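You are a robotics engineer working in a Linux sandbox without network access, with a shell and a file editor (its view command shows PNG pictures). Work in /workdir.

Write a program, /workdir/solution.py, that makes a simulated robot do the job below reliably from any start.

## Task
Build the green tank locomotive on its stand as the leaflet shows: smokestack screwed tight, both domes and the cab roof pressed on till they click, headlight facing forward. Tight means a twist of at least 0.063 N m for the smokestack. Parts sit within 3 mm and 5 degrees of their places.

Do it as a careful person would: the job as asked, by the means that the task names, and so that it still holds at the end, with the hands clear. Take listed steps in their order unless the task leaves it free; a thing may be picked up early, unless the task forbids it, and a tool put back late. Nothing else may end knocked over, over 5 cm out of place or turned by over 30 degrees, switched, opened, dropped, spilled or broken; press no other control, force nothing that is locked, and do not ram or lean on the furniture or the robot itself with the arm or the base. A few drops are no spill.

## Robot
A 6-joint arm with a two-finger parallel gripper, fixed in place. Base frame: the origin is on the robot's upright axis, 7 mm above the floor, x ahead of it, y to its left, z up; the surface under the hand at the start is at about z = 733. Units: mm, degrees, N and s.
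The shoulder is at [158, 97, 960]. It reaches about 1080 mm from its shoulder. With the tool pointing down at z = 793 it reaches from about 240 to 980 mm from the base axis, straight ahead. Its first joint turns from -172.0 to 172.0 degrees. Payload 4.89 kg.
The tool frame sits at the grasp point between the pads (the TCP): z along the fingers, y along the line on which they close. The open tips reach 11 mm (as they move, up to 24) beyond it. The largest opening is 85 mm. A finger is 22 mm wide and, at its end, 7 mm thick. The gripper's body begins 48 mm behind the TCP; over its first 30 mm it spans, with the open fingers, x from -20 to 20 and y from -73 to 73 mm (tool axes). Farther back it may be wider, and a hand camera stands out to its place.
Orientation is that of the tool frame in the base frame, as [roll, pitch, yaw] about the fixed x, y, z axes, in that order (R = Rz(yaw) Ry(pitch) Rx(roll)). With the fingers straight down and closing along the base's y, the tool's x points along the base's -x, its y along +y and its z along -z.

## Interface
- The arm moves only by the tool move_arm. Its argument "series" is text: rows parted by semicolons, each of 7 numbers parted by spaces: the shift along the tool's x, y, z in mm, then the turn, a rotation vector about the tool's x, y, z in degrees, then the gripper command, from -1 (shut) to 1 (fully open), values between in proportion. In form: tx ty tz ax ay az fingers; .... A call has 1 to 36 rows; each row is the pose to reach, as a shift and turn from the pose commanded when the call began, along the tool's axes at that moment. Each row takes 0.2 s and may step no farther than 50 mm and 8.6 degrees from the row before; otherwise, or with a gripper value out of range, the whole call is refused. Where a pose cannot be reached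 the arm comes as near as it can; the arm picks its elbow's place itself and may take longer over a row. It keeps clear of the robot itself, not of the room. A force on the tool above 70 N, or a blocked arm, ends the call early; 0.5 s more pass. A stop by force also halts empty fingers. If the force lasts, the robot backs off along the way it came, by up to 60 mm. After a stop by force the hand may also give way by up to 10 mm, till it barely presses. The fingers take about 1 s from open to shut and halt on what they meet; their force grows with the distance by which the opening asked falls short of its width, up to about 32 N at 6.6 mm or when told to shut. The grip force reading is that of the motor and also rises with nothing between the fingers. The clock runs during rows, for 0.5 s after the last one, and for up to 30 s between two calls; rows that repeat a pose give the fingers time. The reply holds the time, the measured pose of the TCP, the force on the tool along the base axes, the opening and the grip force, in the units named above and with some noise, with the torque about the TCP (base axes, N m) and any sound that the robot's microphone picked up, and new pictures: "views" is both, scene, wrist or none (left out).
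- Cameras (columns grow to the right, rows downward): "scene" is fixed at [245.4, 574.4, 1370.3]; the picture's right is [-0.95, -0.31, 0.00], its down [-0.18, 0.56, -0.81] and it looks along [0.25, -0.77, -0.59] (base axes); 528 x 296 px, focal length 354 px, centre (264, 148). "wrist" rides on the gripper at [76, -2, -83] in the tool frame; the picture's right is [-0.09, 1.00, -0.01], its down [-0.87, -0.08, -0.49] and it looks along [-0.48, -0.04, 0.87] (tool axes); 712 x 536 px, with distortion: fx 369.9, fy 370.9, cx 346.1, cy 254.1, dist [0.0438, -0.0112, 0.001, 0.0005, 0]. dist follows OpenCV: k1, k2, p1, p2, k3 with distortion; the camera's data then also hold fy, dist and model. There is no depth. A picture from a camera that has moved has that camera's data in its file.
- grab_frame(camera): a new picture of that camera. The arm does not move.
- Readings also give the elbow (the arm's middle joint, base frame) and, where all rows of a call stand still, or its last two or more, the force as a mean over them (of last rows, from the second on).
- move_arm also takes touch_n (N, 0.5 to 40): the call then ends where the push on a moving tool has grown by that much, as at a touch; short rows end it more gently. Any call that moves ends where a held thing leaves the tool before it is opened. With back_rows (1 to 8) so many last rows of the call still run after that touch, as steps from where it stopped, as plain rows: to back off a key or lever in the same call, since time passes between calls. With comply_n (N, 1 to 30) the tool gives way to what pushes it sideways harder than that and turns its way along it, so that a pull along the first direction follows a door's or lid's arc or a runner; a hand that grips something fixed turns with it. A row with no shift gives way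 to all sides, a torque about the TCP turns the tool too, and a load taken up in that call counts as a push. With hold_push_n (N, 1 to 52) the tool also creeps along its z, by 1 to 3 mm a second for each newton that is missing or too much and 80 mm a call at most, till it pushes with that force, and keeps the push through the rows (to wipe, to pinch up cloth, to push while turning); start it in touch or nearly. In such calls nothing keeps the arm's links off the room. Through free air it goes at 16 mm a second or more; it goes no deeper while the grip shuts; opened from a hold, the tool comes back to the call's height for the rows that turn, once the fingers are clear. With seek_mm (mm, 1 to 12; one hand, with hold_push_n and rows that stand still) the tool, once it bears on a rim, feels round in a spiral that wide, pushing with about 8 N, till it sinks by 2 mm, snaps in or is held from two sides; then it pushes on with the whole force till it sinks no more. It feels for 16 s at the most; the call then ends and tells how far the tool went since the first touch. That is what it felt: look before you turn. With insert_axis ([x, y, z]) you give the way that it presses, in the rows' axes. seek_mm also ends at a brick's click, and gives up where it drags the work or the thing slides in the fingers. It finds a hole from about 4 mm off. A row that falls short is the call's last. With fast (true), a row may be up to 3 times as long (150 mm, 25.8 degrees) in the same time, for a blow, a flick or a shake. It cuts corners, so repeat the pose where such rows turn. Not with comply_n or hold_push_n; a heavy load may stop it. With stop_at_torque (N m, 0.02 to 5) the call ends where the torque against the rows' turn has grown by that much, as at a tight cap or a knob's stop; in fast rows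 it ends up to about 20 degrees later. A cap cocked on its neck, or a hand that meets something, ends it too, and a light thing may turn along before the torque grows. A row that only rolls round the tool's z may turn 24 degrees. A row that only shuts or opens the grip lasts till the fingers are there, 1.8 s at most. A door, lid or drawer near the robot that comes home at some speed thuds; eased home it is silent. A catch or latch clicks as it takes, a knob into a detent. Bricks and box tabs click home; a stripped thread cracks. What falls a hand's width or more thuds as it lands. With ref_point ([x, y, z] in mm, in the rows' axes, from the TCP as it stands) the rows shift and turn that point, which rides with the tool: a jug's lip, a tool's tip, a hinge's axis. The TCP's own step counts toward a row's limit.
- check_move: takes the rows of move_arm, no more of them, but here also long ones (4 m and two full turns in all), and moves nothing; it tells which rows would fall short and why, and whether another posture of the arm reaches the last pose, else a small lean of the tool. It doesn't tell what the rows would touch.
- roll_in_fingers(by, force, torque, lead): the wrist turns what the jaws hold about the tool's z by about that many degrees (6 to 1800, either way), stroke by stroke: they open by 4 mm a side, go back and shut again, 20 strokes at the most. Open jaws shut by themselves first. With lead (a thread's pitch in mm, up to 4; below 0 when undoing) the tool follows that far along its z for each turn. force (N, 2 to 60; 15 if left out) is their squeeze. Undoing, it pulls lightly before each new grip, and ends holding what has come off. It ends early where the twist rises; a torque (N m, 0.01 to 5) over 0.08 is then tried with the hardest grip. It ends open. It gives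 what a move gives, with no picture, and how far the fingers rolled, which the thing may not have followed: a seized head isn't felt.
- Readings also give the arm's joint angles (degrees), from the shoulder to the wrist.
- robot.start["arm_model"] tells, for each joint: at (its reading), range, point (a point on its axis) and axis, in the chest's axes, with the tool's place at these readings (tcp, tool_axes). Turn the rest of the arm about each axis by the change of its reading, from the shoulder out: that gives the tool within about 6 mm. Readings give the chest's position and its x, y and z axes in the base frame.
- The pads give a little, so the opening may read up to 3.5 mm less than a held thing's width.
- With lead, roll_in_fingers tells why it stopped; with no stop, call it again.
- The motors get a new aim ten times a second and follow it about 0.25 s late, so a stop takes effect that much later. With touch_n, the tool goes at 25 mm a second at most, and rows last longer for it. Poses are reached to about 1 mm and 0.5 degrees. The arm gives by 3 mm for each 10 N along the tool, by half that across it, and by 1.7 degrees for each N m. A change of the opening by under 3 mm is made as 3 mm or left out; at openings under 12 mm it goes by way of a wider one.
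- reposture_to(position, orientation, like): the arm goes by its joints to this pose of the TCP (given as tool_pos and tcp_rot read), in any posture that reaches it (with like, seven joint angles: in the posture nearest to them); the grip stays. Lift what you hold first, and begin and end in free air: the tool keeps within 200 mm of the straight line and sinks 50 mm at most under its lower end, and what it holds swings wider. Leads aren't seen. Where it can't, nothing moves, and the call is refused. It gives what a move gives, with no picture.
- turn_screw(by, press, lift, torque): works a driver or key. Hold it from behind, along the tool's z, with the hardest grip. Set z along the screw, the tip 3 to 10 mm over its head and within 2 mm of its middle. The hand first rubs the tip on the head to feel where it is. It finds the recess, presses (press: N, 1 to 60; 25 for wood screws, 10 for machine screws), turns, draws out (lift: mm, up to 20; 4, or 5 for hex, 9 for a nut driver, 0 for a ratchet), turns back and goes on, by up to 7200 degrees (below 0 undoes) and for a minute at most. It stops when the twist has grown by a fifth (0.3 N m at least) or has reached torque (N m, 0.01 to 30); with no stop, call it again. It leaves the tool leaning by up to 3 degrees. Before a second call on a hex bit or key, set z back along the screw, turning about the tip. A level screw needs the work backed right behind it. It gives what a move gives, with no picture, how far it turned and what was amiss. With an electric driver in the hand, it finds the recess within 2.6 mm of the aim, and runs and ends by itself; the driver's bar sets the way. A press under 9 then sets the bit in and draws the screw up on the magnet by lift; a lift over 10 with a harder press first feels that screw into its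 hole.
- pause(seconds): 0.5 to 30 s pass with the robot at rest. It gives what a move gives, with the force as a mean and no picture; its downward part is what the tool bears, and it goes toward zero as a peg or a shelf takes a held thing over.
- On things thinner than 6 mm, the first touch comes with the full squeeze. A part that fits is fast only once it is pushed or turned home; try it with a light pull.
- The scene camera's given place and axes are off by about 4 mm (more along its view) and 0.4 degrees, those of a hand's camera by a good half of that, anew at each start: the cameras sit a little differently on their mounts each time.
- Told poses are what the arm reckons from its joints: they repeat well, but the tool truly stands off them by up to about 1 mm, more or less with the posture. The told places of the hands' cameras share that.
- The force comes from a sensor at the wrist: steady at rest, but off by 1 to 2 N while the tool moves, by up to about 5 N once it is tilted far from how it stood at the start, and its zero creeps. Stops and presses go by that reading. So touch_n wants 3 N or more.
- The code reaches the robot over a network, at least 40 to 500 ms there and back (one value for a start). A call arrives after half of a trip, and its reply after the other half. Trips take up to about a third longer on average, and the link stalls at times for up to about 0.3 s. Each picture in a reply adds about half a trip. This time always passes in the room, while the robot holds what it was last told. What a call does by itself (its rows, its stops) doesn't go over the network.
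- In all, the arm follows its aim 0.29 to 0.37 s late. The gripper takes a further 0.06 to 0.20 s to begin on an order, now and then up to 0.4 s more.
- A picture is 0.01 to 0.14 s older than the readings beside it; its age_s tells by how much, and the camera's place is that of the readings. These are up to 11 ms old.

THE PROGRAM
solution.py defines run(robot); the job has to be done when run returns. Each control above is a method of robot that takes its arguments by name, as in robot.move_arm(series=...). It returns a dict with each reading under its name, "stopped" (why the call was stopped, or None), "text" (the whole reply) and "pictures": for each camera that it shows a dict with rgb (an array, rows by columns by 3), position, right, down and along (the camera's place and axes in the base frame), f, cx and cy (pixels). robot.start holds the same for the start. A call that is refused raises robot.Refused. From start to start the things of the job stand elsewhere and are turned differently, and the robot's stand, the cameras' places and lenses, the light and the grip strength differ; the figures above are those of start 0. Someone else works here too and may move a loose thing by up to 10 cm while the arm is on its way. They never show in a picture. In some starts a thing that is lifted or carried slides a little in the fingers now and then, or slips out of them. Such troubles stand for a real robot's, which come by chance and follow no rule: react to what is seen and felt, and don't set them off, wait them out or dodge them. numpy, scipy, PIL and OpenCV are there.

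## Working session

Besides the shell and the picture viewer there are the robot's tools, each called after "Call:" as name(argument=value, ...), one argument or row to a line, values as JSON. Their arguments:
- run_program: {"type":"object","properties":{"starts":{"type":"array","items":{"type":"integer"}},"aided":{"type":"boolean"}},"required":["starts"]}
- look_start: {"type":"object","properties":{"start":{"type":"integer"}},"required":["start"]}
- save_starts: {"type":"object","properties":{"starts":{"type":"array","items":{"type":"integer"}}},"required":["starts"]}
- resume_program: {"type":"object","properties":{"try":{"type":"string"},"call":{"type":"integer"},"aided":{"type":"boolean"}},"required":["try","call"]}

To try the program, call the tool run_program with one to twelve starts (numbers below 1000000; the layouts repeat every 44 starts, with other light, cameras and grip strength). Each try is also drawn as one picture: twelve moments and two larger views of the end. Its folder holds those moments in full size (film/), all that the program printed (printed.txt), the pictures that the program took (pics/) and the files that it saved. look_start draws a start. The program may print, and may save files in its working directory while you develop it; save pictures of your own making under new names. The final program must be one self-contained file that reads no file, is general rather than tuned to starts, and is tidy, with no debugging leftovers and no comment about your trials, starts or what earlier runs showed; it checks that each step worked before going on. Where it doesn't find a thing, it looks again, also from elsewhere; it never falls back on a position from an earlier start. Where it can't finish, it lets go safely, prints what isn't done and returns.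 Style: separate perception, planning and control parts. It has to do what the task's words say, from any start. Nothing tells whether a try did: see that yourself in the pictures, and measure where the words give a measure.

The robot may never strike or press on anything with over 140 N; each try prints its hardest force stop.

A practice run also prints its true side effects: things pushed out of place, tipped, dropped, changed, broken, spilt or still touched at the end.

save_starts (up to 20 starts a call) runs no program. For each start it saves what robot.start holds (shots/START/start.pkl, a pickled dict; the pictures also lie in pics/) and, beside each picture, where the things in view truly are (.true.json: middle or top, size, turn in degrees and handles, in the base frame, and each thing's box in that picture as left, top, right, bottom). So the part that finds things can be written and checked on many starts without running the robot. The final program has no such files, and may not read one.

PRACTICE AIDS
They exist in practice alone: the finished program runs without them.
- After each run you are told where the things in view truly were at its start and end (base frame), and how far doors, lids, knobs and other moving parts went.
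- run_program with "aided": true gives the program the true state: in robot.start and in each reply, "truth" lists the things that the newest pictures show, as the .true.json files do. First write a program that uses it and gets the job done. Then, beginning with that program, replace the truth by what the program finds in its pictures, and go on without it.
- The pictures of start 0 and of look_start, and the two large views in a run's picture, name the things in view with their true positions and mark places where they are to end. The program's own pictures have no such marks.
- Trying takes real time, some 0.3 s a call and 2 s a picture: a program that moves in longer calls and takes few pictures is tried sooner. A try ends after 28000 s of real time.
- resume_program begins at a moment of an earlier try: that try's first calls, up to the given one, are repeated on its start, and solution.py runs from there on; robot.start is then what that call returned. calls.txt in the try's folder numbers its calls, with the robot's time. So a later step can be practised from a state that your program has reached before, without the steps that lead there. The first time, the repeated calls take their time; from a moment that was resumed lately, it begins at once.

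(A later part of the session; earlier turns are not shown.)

```bash
cd /workdir && cat src/30_perception.py src/35_site.py
```

```text
# ======================================================================================
# Perception: pictures, and matching a body's edges in them
# ======================================================================================

def tool_pose(reading):
    rotation = Rotation.from_euler("xyz", reading["tcp_rot"], degrees=True)
    return pose(rotation.as_matrix(), reading["tool_pos"])


def camera_pose(picture):
    axes = np.array([picture["right"], picture["down"], picture["along"]], float).T
    return pose(Rotation.from_matrix(axes).as_matrix(), picture["position"])


def sample(image, pixels, interpolation=cv2.INTER_LINEAR):
    """An image's values at a grid of (column, row) places."""
    return cv2.remap(image, np.asarray(pixels, np.float32), None, interpolation,
                     borderMode=cv2.BORDER_REPLICATE)


class View:
    """An undistorted picture, with the places of its camera and of the hand before it."""

    def __init__(self, reading, camera="wrist", correction=np.eye(4)):
        picture = reading["pictures"][camera]
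        self.lens = np.array([[picture["f"], 0, picture["cx"]],
                              [0, picture.get("fy", picture["f"]), picture["cy"]], [0, 0, 1]], float)
        self.focal = float(picture["f"])
        rgb = np.asarray(picture["rgb"], np.float32)
        self.size = np.array(rgb.shape[1::-1])
        source = cv2.initUndistortRectifyMap(
            self.lens, np.array(picture.get("dist", np.zeros(5)), float), None, self.lens,
            tuple(self.size), cv2.CV_32FC2)[0]
        self.rgb = np.clip(sample(rgb, source, cv2.INTER_CUBIC), 0, 255)
        self.told = camera_pose(picture)
        self.camera = self.told @ correction
        self.tool, self.opening = tool_pose(reading), reading["width"]
        self.hand = [(hand_body(self.opening), self.tool)] if camera == "wrist" else []
        self.filled = self.inside(source, 1)
        self.free = self.filled & ~self.cover(self.hand, 3)

    def project(self, points):
        """Pixels of points that are given in the camera's frame."""
        scaled = points[..., :2] / np.maximum(points[..., 2:], 1.0)
        return scaled * self.lens[[0, 1], [0, 1]] + self.lens[:2, 2]

    def pixels(self, points):
        return self.project(carry(inverse(self.camera), points))

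    def inside(self, pixels, margin=3):
        return ((pixels > margin) & (pixels < self.size - 1 - margin)).all(axis=-1)

    def read(self, image, points):
        """What an image of this view shows at a grid of points; nothing outside the picture."""
        return cv2.remap(np.asarray(image, np.float32), self.pixels(points).astype(np.float32), None,
                         cv2.INTER_LINEAR, borderMode=cv2.BORDER_CONSTANT)

    def shows(self, point):
        return bool(self.read(self.free, point[None, None]) > 0.99)

    def cover(self, placed, grow=0, material=None):
        """The pixels that some (body, frame) pairs hide, or just their pieces of one material."""
        mask = np.zeros(self.rgb.shape[:2], np.uint8)
        for body, frame in placed:
            to_camera = inverse(self.camera) @ frame
            for solid in (s for s in body.solids if material in (None, s.material)):
                corners = carry(to_camera, solid.corners)
                if corners[:, 2].max() > 1:
                    hull = cv2.convexHull(np.round(self.project(corners) * 4).astype(np.int32))
                    cv2.fillConvexPoly(mask, hull, 1, cv2.LINE_8, 2)
        return cv2.dilate(mask, np.ones((2 * grow + 1,) * 2, np.uint8)) > 0

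    @cached_property
    def smooth(self):
        return cv2.GaussianBlur(self.rgb, (0, 0), 0.8)

    @cached_property
    def brightness(self):
        return self.smooth.mean(axis=2)

    @cached_property
    def warmth(self):
        """High on wood, near zero on the mat and on paper; beside it, where that can be told."""
        warmth = np.log(self.smooth[..., 0] + 5) - np.log(self.smooth[..., 2] + 5)
        return np.dstack([warmth, self.free & (self.brightness > 40)])


class Outline:
    """The edges that a body shows in a view, each with the picture's edges found across it."""

    STEP = 0.5

    def __init__(self, view, body, frame, reach, others=()):
        self.view = view
        self.choose_edges(body, frame, others)
        if len(self.points):
            self.search(reach)

    def choose_edges(self, body, frame, others):
        view = self.view
        ends, share, length, normals, sharp = body.edges
        to_camera = inverse(view.camera) @ frame
        eye = inverse(to_camera)[:3, 3]
        a, b = body.corners[ends[:, 0]], body.corners[ends[:, 1]]
        points = a + share[:, None] * (b - a)
        facing = (np.einsum("nkj,nj->nk", normals, eye - points) > 0).sum(axis=1)
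        pixels = view.project(carry(to_camera, points))
        index = np.flatnonzero(((facing == 1) | sharp & (facing == 2)) & view.inside(pixels))
        index = index[view.filled[tuple(pixels[index, ::-1].T.astype(int))]]
        rays = points[index] - eye
        distance = np.linalg.norm(rays, axis=1)
        across = np.cross(rays / distance[:, None], unit(b[index] - a[index]))
        seen_length = length[index] * np.linalg.norm(across, axis=1) * view.focal / distance
        across = unit(across) * (0.6 * distance / view.focal)[:, None]
        sides = unit(np.vstack([rays - across, rays + across]))
        depth, material, normal = (v.reshape(2, len(rays), *v.shape[1:]) for v in body.cast(eye, sides))
        depth = np.minimum(depth, 1e4)
        real = (material[0] != material[1]) | ((normal[0] * normal[1]).sum(axis=1) < 0.85)
        beside = sides.reshape(normal.shape) * depth[..., None] - rays
        adjoins = abs((beside * normal).sum(axis=2)) < np.where(sharp[index], 0.35, 0.75)
        adjoins &= abs(depth - distance) < 6
        real &= adjoins.any(axis=0) & (adjoins | (depth > distance - 0.5)).all(axis=0)
        real &= (material != COAL).all(axis=0)
        for other, place in (*view.hand, *others):
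            into = inverse(place) @ frame
            blocked = other.cast(carry(into, eye), sides @ into[:3, :3].T)[0].reshape(2, -1)
            real &= blocked.min(axis=0) > distance - 1.5
        self.index = index[real]
        self.points, self.pixels = points[self.index], pixels[self.index]
        self.materials, self.length = material[:, real], seen_length[real]
        along = unit(view.project(carry(to_camera, self.points + 0.1 * unit(b - a)[self.index])) - self.pixels)
        self.normals = np.column_stack([-along[:, 1], along[:, 0]])

    def search(self, reach):
        """Find the strongest colour steps within reach (pixels) of each edge point."""
        offsets = np.arange(-reach - 1.5, reach + 1.6, self.STEP)
        line = self.pixels[:, None] + offsets[:, None] * self.normals[:, None]
        along = (self.normals[:, ::-1] * (1, -1))[:, None]
        profile = sum(sample(self.view.rgb, line + k * along, cv2.INTER_CUBIC) for k in (-1.2, 0, 1.2)) / 3
        slope = np.linalg.norm(profile[:, 3:] - profile[:, :-3], axis=2)
        before, peak, after = slope[:, :-2], slope[:, 1:-1], slope[:, 2:]
        exact = offsets[2:-3] + self.STEP * (0.5 + 0.5 * (after - before) / np.maximum(2 * peak - before - after, 1e-3))
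        strength = peak ** 2 / (peak ** 2 + 12.0 ** 2) * (peak >= before) * (peak > after)
        strength *= np.sqrt(peak / (cv2.dilate(peak, np.ones((1, 15))) + 1e-3))
        best = np.argsort(-strength, axis=1)[:, :2 + round(reach / 3)]
        self.offsets = np.clip(np.take_along_axis(exact, best, 1), -50, 50)
        self.strength = np.take_along_axis(strength, best, 1)

    def residuals(self, frame, tolerance):
        """Points in the base frame, pixel errors, their gradients by the points, and support."""
        view = self.view
        points = carry(frame, self.points)
        local = carry(inverse(view.camera), points)
        moved = ((view.project(local) - self.pixels) * self.normals).sum(axis=1)
        errors = moved[:, None] - self.offsets
        support = self.strength * np.exp(-0.5 * (errors / tolerance) ** 2)
        pick = np.arange(len(points)), support.argmax(axis=1)
        sideways = self.normals * view.focal / local[:, 2:]
        gradient = np.column_stack([sideways, -(sideways * local[:, :2]).sum(axis=1) / local[:, 2]])
        return points, errors[pick], gradient @ view.camera[:3, :3].T, support[pick]


@dataclass
class Belief:
    """Where a body should be: a pose, and its spread (mm and degrees) along some axes."""
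    frame: np.ndarray
    spread: tuple = (6, 6, 6, 12, 12, 12)
    axes: np.ndarray = field(default_factory=lambda: AXES)

    def stiffness(self):
        weights = np.kron(np.eye(2), self.axes) / np.append(self.spread[:3], np.radians(self.spread[3:]))
        return weights @ weights.T


def outlines(body, frame, views, reach, others=()):
    """A body's outline in each view that shows it, searched within reach (mm), and that in pixels."""
    for view in views:
        distance = np.linalg.norm(carry(frame, body.centre) - view.camera[:3, 3])
        pixels = float(np.clip(reach * view.focal / distance, 2, 24))
        outline = Outline(view, body, frame, pixels, others)
        if len(outline.points) > 3:
            yield outline, pixels


def edge_weights(outline, support, tolerance):
    return support * outline.length / (5 * tolerance ** 2)


def fit_edges(body, belief, views, reaches, others=(), frame=None):
    """The pose at which a body's edges lie best on those in the pictures, coarse to fine."""
    frame = belief.frame if frame is None else frame
    stiffness = belief.stiffness()
    for reach in reaches:
        found = list(outlines(body, frame, views, reach, others))
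        for narrowing in (0.5, 0.4, 0.33):
            pivot = carry(frame, body.centre)
            normal, pull = stiffness.copy(), stiffness @ step_between(belief.frame, frame, body.centre)
            for outline, pixels in found:
                points, errors, gradient, support = outline.residuals(frame, narrowing * pixels)
                jacobian = np.hstack([gradient, np.cross(points - pivot, gradient)])
                weighted = jacobian.T * edge_weights(outline, support, narrowing * pixels)
                normal += weighted @ jacobian
                pull += weighted @ errors
            frame = nudged(frame, -np.linalg.solve(normal, pull), pivot)
    return frame


def edge_scores(body, frame, rivals, view, reach):
    """For many poses within reach of a frame, the share of a body's edges that each puts on edges."""
    for outline, pixels in outlines(body, frame, [view], reach):
        steps = np.arange(-40, 41) * pixels / 36
        nearness = np.exp(-0.5 * ((steps[:, None, None] - outline.offsets) / max(1.0, pixels / 16)) ** 2)
        support = (nearness * outline.strength).max(axis=2)
        moved = view.project(carry(inverse(view.camera) @ rivals, outline.points)) - outline.pixels
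        rows = np.clip(np.round((moved * outline.normals).sum(axis=2) * 36 / pixels), -40, 40).astype(int) + 40
        return np.take_along_axis(support, rows, 0) @ outline.length / outline.length.sum()
    return np.zeros(len(rivals))


def sideways_shift(body, frame, view, reach):
    """The shift across the line of sight, within reach, that puts most of a body's edges on edges."""
    across = swing(Z, carry(frame, body.centre) - view.camera[:3, 3])
    shifts = grid(*[np.linspace(-reach, reach, 25)] * 2, 0).reshape(-1, 3) @ across.T
    return shifts[edge_scores(body, frame, poses(shifts, 0 * shifts) @ frame, view, reach).argmax()]


def edge_support(body, frame, views, others=()):
    """The share of a body's edges that the pictures bear out, and their length in pixels."""
    borne = length = 0.0
    for outline, pixels in outlines(body, frame, views, 1.2, others):
        borne += outline.residuals(frame, max(0.9, 0.35 * pixels))[3] @ outline.length
        length += outline.length.sum()
    return borne / max(length, 20.0), length
# ======================================================================================
# Perception: the workplace, from the board down to the stand and the leaflet
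# ======================================================================================

NOMINAL_SURFACE, NOMINAL_SCALE = 748.0, 0.96


@dataclass(eq=False)
class Thing:
    """Something in the room. slack is how much farther the hand keeps from it."""
    body: Body
    frame: np.ndarray
    kind: Kind = None
    slack: float = 0.0
    merit: float = 0.0

    @property
    def centre(self):
        return carry(self.frame, self.body.centre)

    @property
    def corners(self):
        return carry(self.frame, self.body.corners)

    def holds(self, points, margin):
        """Whether points lie within a margin of the thing's bounding box."""
        local = carry(inverse(self.frame), points)
        return ((local > self.body.low - margin) & (local < self.body.high + margin)).all(axis=-1)

    def overlaps(self, other):
        """Whether one of two things lies for a good part inside the other's bounding box."""
        return any(a.holds((carry(b.frame, b.body.wire) + b.centre) / 2, 1).mean() > 0.4
                   for a, b in ((self, other), (other, self)))


def placed(things):
    return [(thing.body, thing.frame) for thing in things]


class Site:
    """All that is known of the workplace."""

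    def __init__(self, frame, scale, leaflet):
        self.scale = scale
        self.stand = Thing(Body(stand_solids(), scale), frame)
        self.board = Thing(Body(board_solids(), scale, spacing=4), frame)
        self.leaflet = leaflet
        self.table = frame[2, 3] - BOARD_THICKNESS * scale
        self.bodies = {kind: Body(kind.solids, scale, 2.5 if kind in LARGEST_FIRST[:3] else 1.5)
                       for kind in LARGEST_FIRST}
        self.built = {}
        self.loose = []
        self.mat, self.wood = np.full(3, 5.2), np.array([0.0, -0.15, -0.55])

    @property
    def model(self):
        """The stand and all that is built on it."""
        return [self.stand, *self.built.values()]

    @property
    def things(self):
        return [self.board, self.leaflet, *self.model, *self.loose]

    @property
    def wanted(self):
        """The kinds of part that are still to be built in."""
        return [kind for kind in LARGEST_FIRST if any(seat.kind is kind and seat not in self.built for seat in LEAFLET)]

    def on_board(self, points):
        """Points in the stand's frame at nominal size, and how far inside the board's edge they lie."""
        local = carry(inverse(self.stand.frame), points) / self.scale
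        return local, np.minimum(BOARD_HALF[0] - abs(local[..., 0]),
                                 BOARD_HALF[1] - abs(local[..., 1] - BOARD_Y))

    def support(self, points):
        """The height of the table, the board or the model under some points."""
        sky = points.reshape(-1, 3) * (1, 1, 0) + Z * (self.table + 200)
        depths = np.full(len(sky), 200.0)
        for thing in (self.board, *self.model):
            near = np.flatnonzero(np.linalg.norm((sky - thing.centre)[:, :2], axis=1) < thing.body.radius)
            down = np.tile(-thing.frame[2, :3], (len(near), 1))
            depths[near] = np.minimum(depths[near], thing.body.cast(carry(inverse(thing.frame), sky[near]), down)[0])
        return (sky[:, 2] - depths).reshape(points.shape[:-1])

    def lay(self, body, frame):
        """How a body comes to lie when it is set down level at a frame and tips as the ground lets it."""
        for most in (0.2, 0.2, 0.1, 0.05, 0):
            points, centre = carry(frame, body.wire), carry(frame, body.centre)
            heights = self.support(points)
            room = points[:, 2] - heights
            if np.ptp(heights) < 1 or not most:
                return shift(z=-room.min()) @ frame
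            lifts = np.column_stack([np.ones(len(points)), np.cross(points - centre, Z)[:, :2]])
            rise, *tip = linprog((1, 0, 0), -lifts, room, bounds=[(None, None), *[(-most, most)] * 2]).x
            if rise > -room.min() - 0.1:
                return shift(z=-room.min()) @ frame
            frame = nudged(frame, np.array([0, 0, rise, *tip, 0]), centre)

    def rests(self, body, frame, reach):
        """The different ways in which a body that is set down within reach of a frame may lie."""
        frames = []
        for aside in reach * np.array([(0, 0), (1, 0), (-1, 0), (0, 1), (0, -1)]) @ self.stand.frame[:3, :2].T:
            lying = shift(*-aside) @ self.lay(body, shift(*aside) @ frame)
            if all(gap(lying, other)[0] > 3 or gap(lying, other)[1] > 200 / body.radius for other in frames):
                frames.append(lying)
        level = len(frames) == 1 and gap(frames[0], frame)[1] < 0.5
        sink, lean = (0.4, 0.7) if level else (2, min(10, 200 / body.radius))
        return [Belief(lying, (3, 3, sink, lean, lean, min(14, 300 / body.radius))) for lying in frames]

    def host(self, seat):
        return next(thing for thing in self.model if thing.kind is seat.host)

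    def place(self, seat):
        return self.host(seat).frame @ shift(*np.multiply(seat.place, self.scale))


def find_board(views):
    """The rough pose of the pale board on the wooden table, with y toward the robot; or None."""
    cell = 6.0
    plane = grid(np.arange(-350, 1300, cell), np.arange(-1200, 1200, cell), NOMINAL_SURFACE)
    wood = mat = np.zeros(plane.shape[:2], np.float32)
    for view in views:
        warmth, light = view.read(view.warmth, plane), view.read(view.brightness, plane)
        woodiness = (2 * ramp(warmth[..., 0], 0.1, 0.4) - 1) * warmth[..., 1]
        level = np.median(light[woodiness > 0.5]) if (woodiness > 0.5).any() else 100.0
        wood, mat = np.maximum(wood, woodiness), np.maximum(mat, -woodiness * ramp(light / level, 0.6, 0.9))
    window, matches = grid(*[np.arange(-80, 81) * cell] * 2, 0), []
    for angle in np.arange(0, 180, 3.0):
        outside = (abs(window @ turn(Z, angle))[..., :2] - np.multiply(BOARD_HALF, NOMINAL_SCALE)).max(axis=2)
        inner, ring = outside < 0, (outside >= 0) & (outside < 45)
        score = cv2.filter2D(mat - wood, -1, inner / inner.sum() - ring / ring.sum(),
                             borderType=cv2.BORDER_CONSTANT)
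        matches.append((score.max(), pose(turn(Z, angle), plane.reshape(-1, 3)[score.argmax()])))
    score, board = max(matches, key=lambda match: match[0])
    if score < 0.45:
        return None
    return board @ turned(Z, 180) if board[:2, 1] @ board[:2, 3] > 0 else board


def border_contrast(views, inner, outer):
    """For each row of point pairs, the share that lies with inner off the wood and outer on it."""
    contrast, seen = 0, 0.5
    for view in views:
        a, b = view.read(view.warmth, inner), view.read(view.warmth, outer)
        both = a[..., 1] * b[..., 1] > 0.99
        contrast, seen = contrast + both * np.tanh((b[..., 0] - a[..., 0]) / 0.25), seen + both
    return (contrast / seen).mean(axis=1)


def level_poses(frame, trials):
    """A frame shifted by each trial's x, y, z and turned about its own z by the fourth number."""
    return frame @ poses(trials[:, :3], trials[:, 3:4] * Z)


def fit_board(rough, views):
    """The board's pose and the kit's size, from the border between the mat and its wooden rim."""
    half = np.subtract(BOARD_HALF, BOARD_RIM)

    def border(out):
        xs, ys = (np.linspace(-0.95, 0.95, n) * h for n, h in zip((20, 10), half))
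        return np.vstack([*grid(xs, span(0, half[1] + out), 0), *grid(span(0, half[0] + out), ys, 0)])

    sides = [np.vstack([border(sign * out) for out in (1, 3, 9, 25)]) for sign in (-1, 1)]

    def score(trials):
        frames, scales = level_poses(rough, trials), NOMINAL_SCALE + trials[:, 4, None, None]
        return border_contrast(views, *(carry(frames, side * scales) for side in sides))

    best = climb(score, (15, 15, 8, 2, 0.03), rounds=18)[0]
    return level_poses(rough, best[None])[0], NOMINAL_SCALE + best[4]


def rough_calibration(frame, scale, views):
    """Shifts of the stand and of the camera on its mount that explain where each view sees the stand."""
    body, correction = Body(stand_solids(), scale), np.eye(4)
    for reach in (10, 6, 3):
        rows, seen = [0.2 * np.eye(6)], [np.zeros(6)]
        for view in views:
            view.camera = view.told @ correction
            sight = unit(carry(frame, body.centre) - view.camera[:3, 3])
            rows.append((AXES - np.outer(sight, sight)) @ np.hstack([AXES, -view.camera[:3, :3]]))
            seen.append(sideways_shift(body, frame, view, reach))
        step = np.linalg.lstsq(np.vstack(rows), np.concatenate(seen))[0]
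        frame, correction = shift(*step[:3]) @ frame, correction @ shift(*step[3:])
    return frame, correction


def calibrate(frame, scale, views):
    """Fit the stand's pose and size together with the error in the hand camera's given place."""
    views = [view for view in views if view.shows(carry(frame, 30 * Z))]
    (frame, correction), nominal = rough_calibration(frame, scale, views), scale
    spread = np.concatenate([(30, 30, 30), np.radians((0.1, 0.1, 10)), (3, 3, 3), np.radians((0.3,) * 3), [0.04]])
    for reach in (3, 3, 2, 2, 1.5, 1, 1, 1):
        body = Body(stand_solids(), scale)
        for view in views:
            view.camera = view.told @ correction
        drift = np.concatenate([np.zeros(3), np.cross(Z, frame[:3, 2]), step_between(np.eye(4), correction),
                                [scale / nominal - 1]])
        normal, pull = np.diag(spread ** -2), drift / spread ** 2
        for outline, pixels in outlines(body, frame, views, reach):
            points, errors, gradient, support = outline.residuals(frame, 0.4 * pixels)
            camera, arms = outline.view.camera, points - frame[:3, 3]
            seen = gradient @ camera[:3, :3]
            jacobian = np.column_stack([gradient, np.cross(arms, gradient), -seen,
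                                        -np.cross(carry(inverse(camera), points), seen),
                                        (arms * gradient).sum(axis=1)])
            weighted = jacobian.T * edge_weights(outline, support, 0.4 * pixels)
            normal += weighted @ jacobian
            pull += weighted @ errors
        step = -np.linalg.solve(normal, pull)
        frame, scale = nudged(frame, step[:6], frame[:3, 3]), scale * (1 + step[12])
        correction = correction @ nudged(np.eye(4), step[6:12], np.zeros(3))
    return frame, scale, correction, min(edge_support(body, frame, [view])[0] for view in views)


def find_stand(board, scale, views):
    """The stand's pose, trying the board both ways round; or None."""
    body = Body(stand_solids(), scale)
    guesses = [Belief(board @ turned(Z, angle) @ shift(y=-BOARD_Y * scale), (3, 3, 3, 0.1, 0.1, 1))
               for angle in (0, 180)]
    frames = [fit_edges(body, guess, views, (4, 3, 2)) for guess in guesses]
    supports = [edge_support(body, frame, views)[0] for frame in frames]
    return frames[np.argmax(supports)] if max(supports) > 0.45 else None


def find_leaflet(board, scale, views):
    """The leaflet that leans behind the board, told by its white margin against the wood; or None."""
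    lean = turned(X, -LEAFLET_SLOPE)
    rough = board @ shift(y=-BOARD_HALF[1] - 45, z=-BOARD_THICKNESS * scale)

    def border(out):
        points = np.vstack([*grid(np.linspace(-190, 190, 20), [out], 0),
                            *grid(span(0, LEAFLET_HALF + out), np.linspace(-10, -90, 8), 0)])
        return np.maximum(carry(lean, points), (-np.inf, -np.inf, 0))

    sides = [np.vstack([border(sign * out) for out in (2, 6, 18, 45)]) for sign in (-1, 1)]

    def score(trials):
        return border_contrast(views, *(carry(level_poses(rough, trials), side) for side in sides))

    best, contrast = climb(score, (60, 25, 0.01, 4), rounds=14, count=200)
    sheet = Body([box(PAPER, LEAFLET_HALF, (-LEAFLET_HEIGHT, 0), (-4, 0))], spacing=8)
    return Thing(sheet, level_poses(rough, best[None])[0] @ lean, slack=4, merit=contrast) if contrast > 0.2 else None
```

```bash
cd /workdir && cat src/40_parts.py src/45_tracking.py src/50_kinematics.py
```

```text
# ======================================================================================
# Perception: finding loose parts by their colours and edges
# ======================================================================================

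# Colours are logarithms of ratios to the mat's: lightness and its spread, tint (red over
# green, green over blue), and the tint's spread along and across its hue.
COLOURS = {
    GREEN: (-0.96, 0.35, (-0.34, 0.30), 0.18, 0.09), BLACK: (-1.20, 0.33, (0.025, 0.02), 0.05, 0.03),
    BRASS: (-0.70, 0.45, (0.20, 0.82), 0.30, 0.07), RED: (-1.05, 0.35, (0.60, 0.08), 0.22, 0.16),
    STEEL: (-0.42, 0.28, (0.025, 0.04), 0.06, 0.02), GREY: (-0.38, 0.22, (0.022, 0.06), 0.02, 0.01),
    COPPER: (-0.85, 0.40, (0.38, 0.34), 0.20, 0.07), SPOKES: (-1.25, 0.35, (0.55, 0.07), 0.25, 0.16),
    COAL: (-1.15, 0.30, (-0.23, 0.22), 0.20, 0.05), BROWN: (-1.10, 0.35, (0.36, 0.30), 0.14, 0.08),
    MAT: (-0.08, 0.20, (0.001, 0.004), 0.014, 0.008), PLY: (-0.25, 0.28, (0.14, 0.28), 0.15, 0.025)}
PART_MATERIALS = range(BROWN)
STRAY_COLOUR = -4.5
LEAST_MERIT = 0.33


def likelihood(colours, lightness, spread, tint, along, across):
    """The log density of each pixel's colour for a material."""
    hue = unit(tint)
    axes = np.array([(1 / spread, 0, 0), (0, *hue / along), (0, *hue[::-1] * (1, -1) / across)])
    scaled = cv2.transform(colours, np.column_stack([axes, -axes @ (lightness, *tint)]))
    squares = cv2.transform(scaled * scaled, np.ones((1, 3)))
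    return np.maximum(-0.5 * squares - math.log(15.75 * spread * along * across), STRAY_COLOUR)


def colour_evidence(view, site):
    """For each pixel and material, from -1 to 1: whether it shows that rather than the empty workplace."""
    pixels = grid(*map(np.arange, view.size), 1).astype(np.float32)
    rays, eye = cv2.transform(pixels, view.camera[:3, :3] @ np.linalg.inv(view.lens)), view.camera[:3, 3]
    inside = site.on_board(eye + rays * ((site.stand.frame[2, 3] - eye[2]) / np.minimum(rays[..., 2:], -0.01)))[1]
    leaflet, model = view.cover(placed([site.leaflet]), 2), view.cover(placed(site.model), 2)
    bare = view.free & ~leaflet & ~model & ~view.cover(placed(site.loose), 2)
    logs = np.log(view.smooth + 10)

    def typical(region, otherwise):
        if region.sum() < 4000:
            return otherwise
        values = logs[region][::7]
        return np.median(values[values.sum(axis=1) >= np.percentile(values.sum(axis=1), 35)], axis=0)

    site.mat = typical(bare & (inside > BOARD_RIM + 3), site.mat)
    site.wood = typical(bare & (inside < -8) & (inside > -45), site.mat + site.wood) - site.mat
    mixing = np.array([(1 / 3, 1 / 3, 1 / 3), (1, -1, 0), (0, 1, -1)])
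    colours = cv2.transform(logs, np.column_stack([mixing, -mixing @ site.mat]))
    density = {material: likelihood(colours, *colour) for material, colour in COLOURS.items()}
    lightness, *tint = mixing @ site.wood
    wood = likelihood(colours, lightness - 0.1, 0.22, tint, 0.05, 0.02)

    ply = view.cover(placed([site.board]), 2, PLY) | (abs(inside + 2) < BOARD_RIM + 5)
    regions = {material: view.cover(placed(site.model), 2, material) for material in density}
    backdrop = np.where(inside < 3, wood, STRAY_COLOUR)
    for material, region in (regions | {MAT: inside > 1, PLY: ply}).items():
        backdrop = np.where(region, np.maximum(backdrop, density[material]), backdrop)
    table = cv2.erode((view.free & ((wood > 0) | (inside > 0))).astype(np.uint8), np.ones((5, 5)))
    if table.any():
        cv2.fillConvexPoly(table, cv2.convexHull(cv2.findNonZero(table)), 1)
    evidence = np.dstack([np.clip((density[material] - backdrop) / 4, -1, 1) for material in PART_MATERIALS])
    shine = glint(colours, np.array(tint), view.focal / (eye[2] - site.stand.frame[2, 3]))
    evidence[..., STEEL] = np.maximum(evidence[..., STEEL], np.where(model, -1, shine))
    return evidence * (view.free & ~leaflet & ((table > 0) | (inside > -30)))[..., None]


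def glint(colours, wood, pixels_per_mm):
    """From -1 to 1, whether each pixel lies among the pale streaks that polished steel shows."""
    size = 2 * round(1.6 * pixels_per_mm) + 1
    disc = cv2.getStructuringElement(cv2.MORPH_ELLIPSE, (size, size))
    streaks = cv2.morphologyEx(colours[..., 0], cv2.MORPH_TOPHAT, disc)
    mirrored_wood = np.clip(colours[..., 1:] @ wood / (wood @ wood), 0, 0.5)[..., None] * wood
    pale = ramp(np.linalg.norm(colours[..., 1:] - mirrored_wood, axis=2), 0.2, 0.1)
    return 2 * pale * ramp(cv2.dilate(streaks * pale, disc), 0.03, 0.12) - 1


def surface(body, eye, count):
    """About count points that a body shows to an eye in its frame, their materials, and the area seen."""
    across = swing(Z, body.centre - eye)
    flat = (body.corners - body.centre) @ across
    low, size = flat.min(axis=0)[:2] * 1.1, np.ptp(flat, axis=0)[:2] * 1.1
    spots = low + size * (np.outer(np.arange(2 * count), (0.7548776662, 0.5698402910)) % 1)
    rays = unit(body.centre + spots @ across[:, :2].T - eye)
    depth, material, _ = body.cast(eye, rays)
    hit = material >= 0
    return eye + rays[hit] * depth[hit, None], material[hit], size.prod() * hit.mean()


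def resting(body, up):
    """The pose of a body that lies on z = 0 with its middle over the origin."""
    frame = pose(swing(up, Z)) @ shift(*-body.centre)
    return shift(z=-carry(frame, body.corners)[:, 2].min()) @ frame


def twins(kind, body, frame):
    """A pose, and those quarter turns of it on the ground that could be mistaken for it."""
    axis = int(abs(frame[2, :3]).argmax())
    period = 90 if axis == kind.spin else max(90, 360 // kind.turns) if axis == 2 else 360
    return [frame, *(frame @ shift(*body.centre) @ turned(AXES[axis], angle) @ shift(*-body.centre)
                     for angle in range(90, period, 90))]


def standing(thing):
    """Ranks rival fits: by merit, by the area they explain, and by whether the part lies as usual."""
    area = surface(thing.body, carry(inverse(thing.frame), thing.centre + 300 * Z), 100)[2]
    usual = abs(angle_between(thing.frame[:3, 2], Z) - angle_between(thing.kind.rests[0], Z)) < 35
    return thing.merit * area ** 0.25 * (1.15 if usual else 1)


@cache
def templates(body, kind):
    """For each way a part may rest: its poses at all headings, their points, the materials and the area."""
    result = []
    for up in kind.rests:
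        rest = resting(body, up)
        eyes = carry(inverse(rest), [turn(Z, a) @ (200, 0, 400) for a in range(0, 360, 60)])
        points, materials, areas = zip(*(surface(body, eye, 16) for eye in eyes))
        period = 15 if kind.spin is not None and abs(up[kind.spin]) == 1 else 360 / kind.turns if abs(up[2]) == 1 else 360
        headings = np.linspace(0, period, math.ceil(period / min(15, 450 / body.radius)), endpoint=False)
        frames = np.array([turned(Z, a) @ rest for a in headings])
        result.append((frames, carry(frames, np.vstack(points)), np.concatenate(materials), np.mean(areas)))
    return result


class Search:
    """Explains what stands out from the empty workplace in some views as parts of the kit."""

    CELL, LAYERS, BORDER = 3.0, 19, 38

    def __init__(self, site, views):
        self.site, self.views = site, views
        self.evidence = [colour_evidence(view, site) for view in views]
        self.found = []

    def colour_score(self, body, frame, count=90):
        """A function that tells, for poses near a frame, how well a body's colours match (-1 to 1)."""
        samples = [(view, evidence, *surface(body, carry(inverse(frame), view.camera[:3, 3]), count)[:2])
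                   for view, evidence in zip(self.views, self.evidence)
                   if view.read(view.free, carry(frame, body.corners)[None]).mean() > 0.3]
        seen = sum(view.read(view.free, carry(frame, points)[None]).mean() for view, _, points, _ in samples)

        def score(frames):
            total = np.zeros(len(frames))
            for view, evidence, points, materials in samples:
                rarity = np.bincount(materials)[materials] ** -0.5
                values = view.read(evidence, carry(frames, points))[:, np.arange(len(points)), materials]
                total += values @ rarity / rarity.sum()
            return total / max(seen, 0.8)

        return score

    def rate(self, kind, frame):
        """The part at this pose, with its merit: by its colours, its edges and its touch with the ground."""
        body = self.site.bodies[kind]
        colour = self.colour_score(body, frame, 300)(frame[None])[0]
        edges = edge_support(body, frame, self.views, self.hiders(body, frame))[0]
        points = carry(frame, body.wire)
        lowest = [(points[:, 2] - self.site.support(points + aside)).min() for aside in 2 * np.array([X, -X, Y, -Y])]
        grounded = 0.4 + 0.6 * ramp(max(min(lowest), -max(lowest)), 6, 1)
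        return Thing(body, frame, kind, slack=1.5, merit=max(colour, 0) ** 0.5 * edges * grounded)

    def explained(self, thing):
        """How large an area in the views has the colours that a thing would show."""
        total = 0.0
        for view, evidence in zip(self.views, self.evidence):
            if view.shows(thing.centre):
                points, materials, area = surface(thing.body, carry(inverse(thing.frame), view.camera[:3, 3]), 600)
                values = view.read(evidence, carry(thing.frame, points)[None])[0]
                total += area * values[np.arange(len(points)), materials].mean()
        return max(total, 1.0)

    def hiders(self, body, frame):
        centre = carry(frame, body.centre)
        return placed(thing for thing in self.site.model + self.found
                      if thing.body.distance(carry(inverse(thing.frame), centre[None]))[0] < body.radius + 50)

    def match_colours(self, body, belief):
        """The pose near a belief at which a body's colours match best, and how well they do."""
        colours, centre = self.colour_score(body, belief.frame), carry(belief.frame, body.centre)
        spread = np.array(belief.spread)

        def moved(trials):
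            return poses(centre + trials[:, :3], trials[:, 3:]) @ shift(*-centre) @ belief.frame

        best, score = climb(lambda t: colours(moved(t)) - 0.004 * ((t / spread) ** 2).sum(axis=1), spread, 7, 60)
        return moved(best[None])[0], score

    def refine(self, kind, beliefs):
        """The part that fits best near any of some rough poses."""
        body = self.site.bodies[kind]
        matches = [self.match_colours(body, belief) for belief in beliefs]
        fits = [Thing(body, matches[0][0], kind)]
        for belief, (frame, score) in zip(beliefs, matches):
            if score < max(0.2, *(other - 0.12 for _, other in matches)):
                continue
            rivals = [self.rate(kind, fit_edges(body, Belief(twin, belief.spread), self.views, (3, 2, 1.2),
                                                self.hiders(body, twin)))
                      for twin in twins(kind, body, frame)
                      if twin is frame or self.colour_score(body, twin)(twin[None])[0] > 0.5 * score]
            fits.append(max(rivals, key=lambda thing: thing.merit * self.explained(thing) ** 3))
        return max(fits, key=lambda thing: thing.merit)

    def accept(self, thing):
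        self.found.append(thing)
        for view, evidence in zip(self.views, self.evidence):
            evidence[view.cover(placed([thing]), 1)] = 0

    def volume(self, floor):
        """The views' mean evidence in layers of cells above a floor, with an empty border round it."""
        layers = np.zeros((self.LAYERS, *floor.shape[:2], len(PART_MATERIALS)), np.float32)
        for k, layer in enumerate(layers):
            points, seen = floor + Z * (k * self.CELL), np.zeros(floor.shape[:2], np.float32)
            for view, evidence in zip(self.views, self.evidence):
                values = view.read(evidence, points)
                layer += values
                seen += values.any(axis=2)
            layer /= np.maximum(seen, 1.3)[..., None]
        return np.pad(layers, ((0, 0), (self.BORDER,) * 2, (self.BORDER,) * 2, (0, 0)))

    def guesses(self, kinds, centre, half):
        """Parts at rough poses round a centre, those that would explain the most first."""
        site, frame = self.site, pose(self.site.stand.frame[:3, :3], centre)
        floor = carry(frame, grid(*(np.arange(-h, h + 1, self.CELL) for h in half), 0))
        floor[..., 2] = site.support(floor)
        volume = self.volume(floor)
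        filled = volume[1:6, self.BORDER:-self.BORDER, self.BORDER:-self.BORDER].max(axis=(0, 3)) > 0.5
        rows, columns = np.nonzero(cv2.blur(filled.astype(np.float32), (7, 7)) > 0.15)
        strides = np.array(volume.strides) // volume.itemsize
        cells = (rows + self.BORDER) * strides[1] + (columns + self.BORDER) * strides[2]
        guesses = []
        for kind in kinds if len(cells) else ():
            for frames, points, materials, area in templates(site.bodies[kind], kind):
                steps = np.minimum(np.round(points[..., ::-1] / self.CELL).astype(int), (self.LAYERS - 1, 99, 99))
                scores = np.array([volume.take(offsets[:, None] + cells).mean(axis=0)
                                   for offsets in steps @ strides[:3] + materials])
                best = np.zeros(floor.shape[:2], np.float32)
                best[rows, columns] = scores.max(axis=0)
                peaks = (best > 0.15) & (best == cv2.dilate(best, np.ones((9, 9))))
                for k in np.flatnonzero(peaks[rows, columns]):
                    place = pose(frame[:3, :3], floor[rows[k], columns[k]]) @ frames[scores[:, k].argmax()]
                    guesses.append(Thing(site.bodies[kind], place, kind, merit=scores[:, k].max() * area))
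        return sorted(guesses, key=lambda guess: -guess.merit)

    def run(self, kinds, centre, half):
        """Find parts of these kinds; at each spot the likeliest guesses compete."""
        guesses = self.guesses(kinds, centre, half)
        while guesses:
            lead = guesses[0]
            rivals = [guess for guess in guesses if guess.merit > 0.55 * lead.merit
                      and np.linalg.norm((guess.centre - lead.centre)[:2]) < max(14, 0.7 * lead.body.radius)][:8]
            guesses = [guess for guess in guesses if guess not in rivals]
            fits = [self.refine(guess.kind, self.site.rests(guess.body, guess.frame, 5)) for guess in rivals]
            for fit in sorted(fits, key=standing, reverse=True):
                if fit.merit > LEAST_MERIT and not any(fit.overlaps(thing) for thing in self.found):
                    self.accept(fit)
                    guesses = [guess for guess in guesses if not fit.holds(guess.centre, 5)]
        return self.found
# ======================================================================================
# Perception: keeping track of the parts on the table, in the hand and on the model
# ======================================================================================

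def look_over(site, views, centre, half, doubted=None):
    """Bring the list of loose parts up to date round a centre; a doubted one is sought anew."""
    search = Search(site, views)
    for thing in (thing for thing in site.loose if thing is not doubted):
        if (np.linalg.norm(thing.centre - centre) < max(half) + thing.body.radius
                and any(view.shows(thing.centre) for view in views)):
            thing = search.refine(thing.kind, [Belief(thing.frame, (1.5, 1.5, 0.4, 0.7, 0.7, 3))])
        if thing.merit > 0.7 * LEAST_MERIT:
            search.accept(thing)
    site.loose = search.run(site.wanted, centre, half)


def find_again(site, part, view):
    """A loose part's exact pose from a close view; None if it no longer lies there."""
    others = placed(thing for thing in site.model + site.loose if thing is not part)
    frame = fit_edges(part.body, Belief(part.frame, (1.5, 1.5, 0.3, 0.7, 0.7, 2)), [view], (2, 1.2, 0.8), others)
    return frame if edge_support(part.body, frame, [view], others)[0] > 0.42 else None


def find_in_hand(load, view, spread):
    """A held part's pose in the tool's frame, allowing that it has slid, and its edges' support."""
    body, frame, axes = load.body, view.tool @ load.frame, view.tool[:3, :3]
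    still = fit_edges(body, Belief(frame, spread, axes), [view], (1.2, 0.8, 0.6))
    most = np.array([4, 8, min(20, 500 / body.radius)])
    slides = np.array(list(itertools.product(*(np.linspace(-1, 1, n) for n in (9, 29, 21)))))
    pads = view.tool @ shift(z=tip_reach(view.opening) - 8)
    rivals = pads @ poses(slides[:, :2] * most[:2] @ (X, Z), slides[:, 2:] * most[2] * Y) @ inverse(pads) @ still
    scores = edge_scores(body, still, rivals, view, 7) - 0.06 * np.linalg.norm(slides, axis=1)
    slid = fit_edges(body, Belief(rivals[scores.argmax()], (0.4, 0.2, 0.4, 0.5, 1, 0.5), axes), [view], (1, 0.6))
    supports = [edge_support(body, fit, [view])[0] for fit in (still, slid)]
    log('  hand', step_between(load.frame, inverse(view.tool) @ still, body.centre) * (1, 1, 1, 57, 57, 57), step_between(load.frame, inverse(view.tool) @ slid, body.centre) * (1, 1, 1, 57, 57, 57), tuple(supports))  #DEV
    chosen = int(supports[1] > supports[0] + 0.1)
    shot(view, body, (still, slid)[chosen], 'hand' + ' SLID' * chosen)  #DEV
    return inverse(view.tool) @ (still, slid)[chosen], supports[chosen]


def find_host(site, seat, load, view):
    """The pose of what a seat is on, as seen from the hand that hovers over it."""
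    host = site.host(seat)
    others = [*placed(thing for thing in site.model if thing is not host), (load.body, view.tool @ load.frame)]
    spread = (0.4, 0.4, 0.15, 0.1, 0.1, 0.2) if host is site.stand else (0.5, 0.6, 0.15, 0.2, 0.15, 0.8)
    frame = fit_edges(host.body, Belief(host.frame, spread, host.frame[:3, :3]), [view], (2, 1.3, 0.8), others)
    log('  host', step_between(host.frame, frame) * (1, 1, 1, 57, 57, 57), edge_support(host.body, frame, [view], others))  #DEV
    return frame


def is_seated(site, seat, views):
    """Whether some views show a seat's part in its place."""
    body, place = site.bodies[seat.kind], site.place(seat)
    others = placed(thing for thing in site.model if thing is not site.built.get(seat))
    expected = shift(z=0 if seat in site.built else seat.proud) @ place
    frame = fit_edges(body, Belief(expected, (0.7, 0.7, 0.4, 1, 1, 1.5)), views, (2, 1.2, 0.8), others)
    support, length = edge_support(body, frame, views, others)
    distance, angle = gap(expected, frame)
    log('  seated', seat.name, distance, angle, support, length); shot(views[-1], body, frame, 'seated', others)  #DEV
    return support > 0.45 and length > 40 and distance < 2.5 and angle < 4.5
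# ======================================================================================
# Planning: the arm's kinematics
# ======================================================================================

class Kinematics:
    """Closed-form inverse kinematics for the elbow-up posture, from the robot's arm model."""

    def __init__(self, start):
        model = start["arm_model"]
        point, axis = np.array(model["point"]), np.array(model["axis"])
        side, tcp = axis[1], np.array(model["tcp"])

        def planar(v):
            return float(np.linalg.norm(v - (v @ side) * side))

        self.origin = point[0] + start["chest position"]
        self.upper, self.fore = planar(point[3] - point[1]), planar(point[4] - point[3])
        self.offset = float((point[5] - point[0]) @ side)
        self.fore_offset = float((point[4] - point[0]) @ side)
        self.link = abs(float((tcp - point[5]) @ axis[5]))
        self.hand = float((tcp - point[5]) @ axis[6])
        self.low, self.high = np.array(model["range"]).T

    def wrist_axes(self, position, along):
        """Wrist centre, first joint, the arm plane's normal and the last link's direction."""
        centre = position - self.hand * along
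        x, y = (centre - self.origin)[:2]
        first = math.atan2(y, x) - math.asin(min(1.0, self.offset / max(math.hypot(x, y), 1.0)))
        side = np.array([-math.sin(first), math.cos(first), 0.0])
        link = np.array([-along[2] * side[1], along[2] * side[0],
                         along[0] * side[1] - along[1] * side[0]])
        return centre, first, side, link / max(math.sqrt(link @ link), 1e-9)

    def solve(self, tool):
        """Joint angles and the centres of the wrist's housings; None if out of reach."""
        along = tool[:3, 2]
        centre, first, side, link = self.wrist_axes(tool[:3, 3], along)
        out = np.array([side[1], -side[0], 0.0])
        knuckle = centre - self.link * link
        u, z = (knuckle - self.origin) @ out, knuckle[2] - self.origin[2]
        cosine = (u * u + z * z - self.upper ** 2 - self.fore ** 2) / (2 * self.upper * self.fore)
        if abs(cosine) >= 1:
            return None
        elbow = math.acos(cosine)
        shoulder = math.atan2(u, z) - math.atan2(self.fore * math.sin(elbow),
                                                 self.upper + self.fore * cosine)
        pitch = math.atan2(-link[2], link @ out)
        joints = np.degrees([first, shoulder, 0.0, elbow, shoulder + elbow - pitch,
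                             math.acos(along @ side),
                             math.atan2(tool[:3, 1] @ link, -tool[:3, 0] @ link)])
        forearm_end = knuckle - (self.offset - self.fore_offset) * side
        return joints, np.array([centre, knuckle, forearm_end])

    def roll(self, tool):
        """The last joint's angle at a pose."""
        link = self.wrist_axes(tool[:3, 3], tool[:3, 2])[3]
        return math.degrees(math.atan2(tool[:3, 1] @ link, -tool[:3, 0] @ link))

    def reaches(self, tool, spare=5.0):
        """Whether a pose lies well within the joints' ranges, away from stretch and fold."""
        solution = self.solve(tool)
        if solution is None:
            return False
        joints = solution[0]
        moving = self.high > self.low
        inside = (joints > self.low + spare) & (joints < self.high - spare)
        return bool(inside[moving].all() and 12 < joints[3] < 155 and joints[4] < 208
                    and 25 < joints[5] < 155)

    def between(self, a, b, share):
        """A pose on the straight way from a to b that keeps the last joint within its range."""
        position = a[:3, 3] + share * (b[:3, 3] - a[:3, 3])
        along = unit(a[:3, 2] + share * (b[:3, 2] - a[:3, 2]))
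        roll = self.roll(a) + share * (self.roll(b) - self.roll(a))
        x = turn(along, roll) @ -self.wrist_axes(position, along)[3]
        return pose(np.column_stack([x, np.cross(along, x), along]), position)
```

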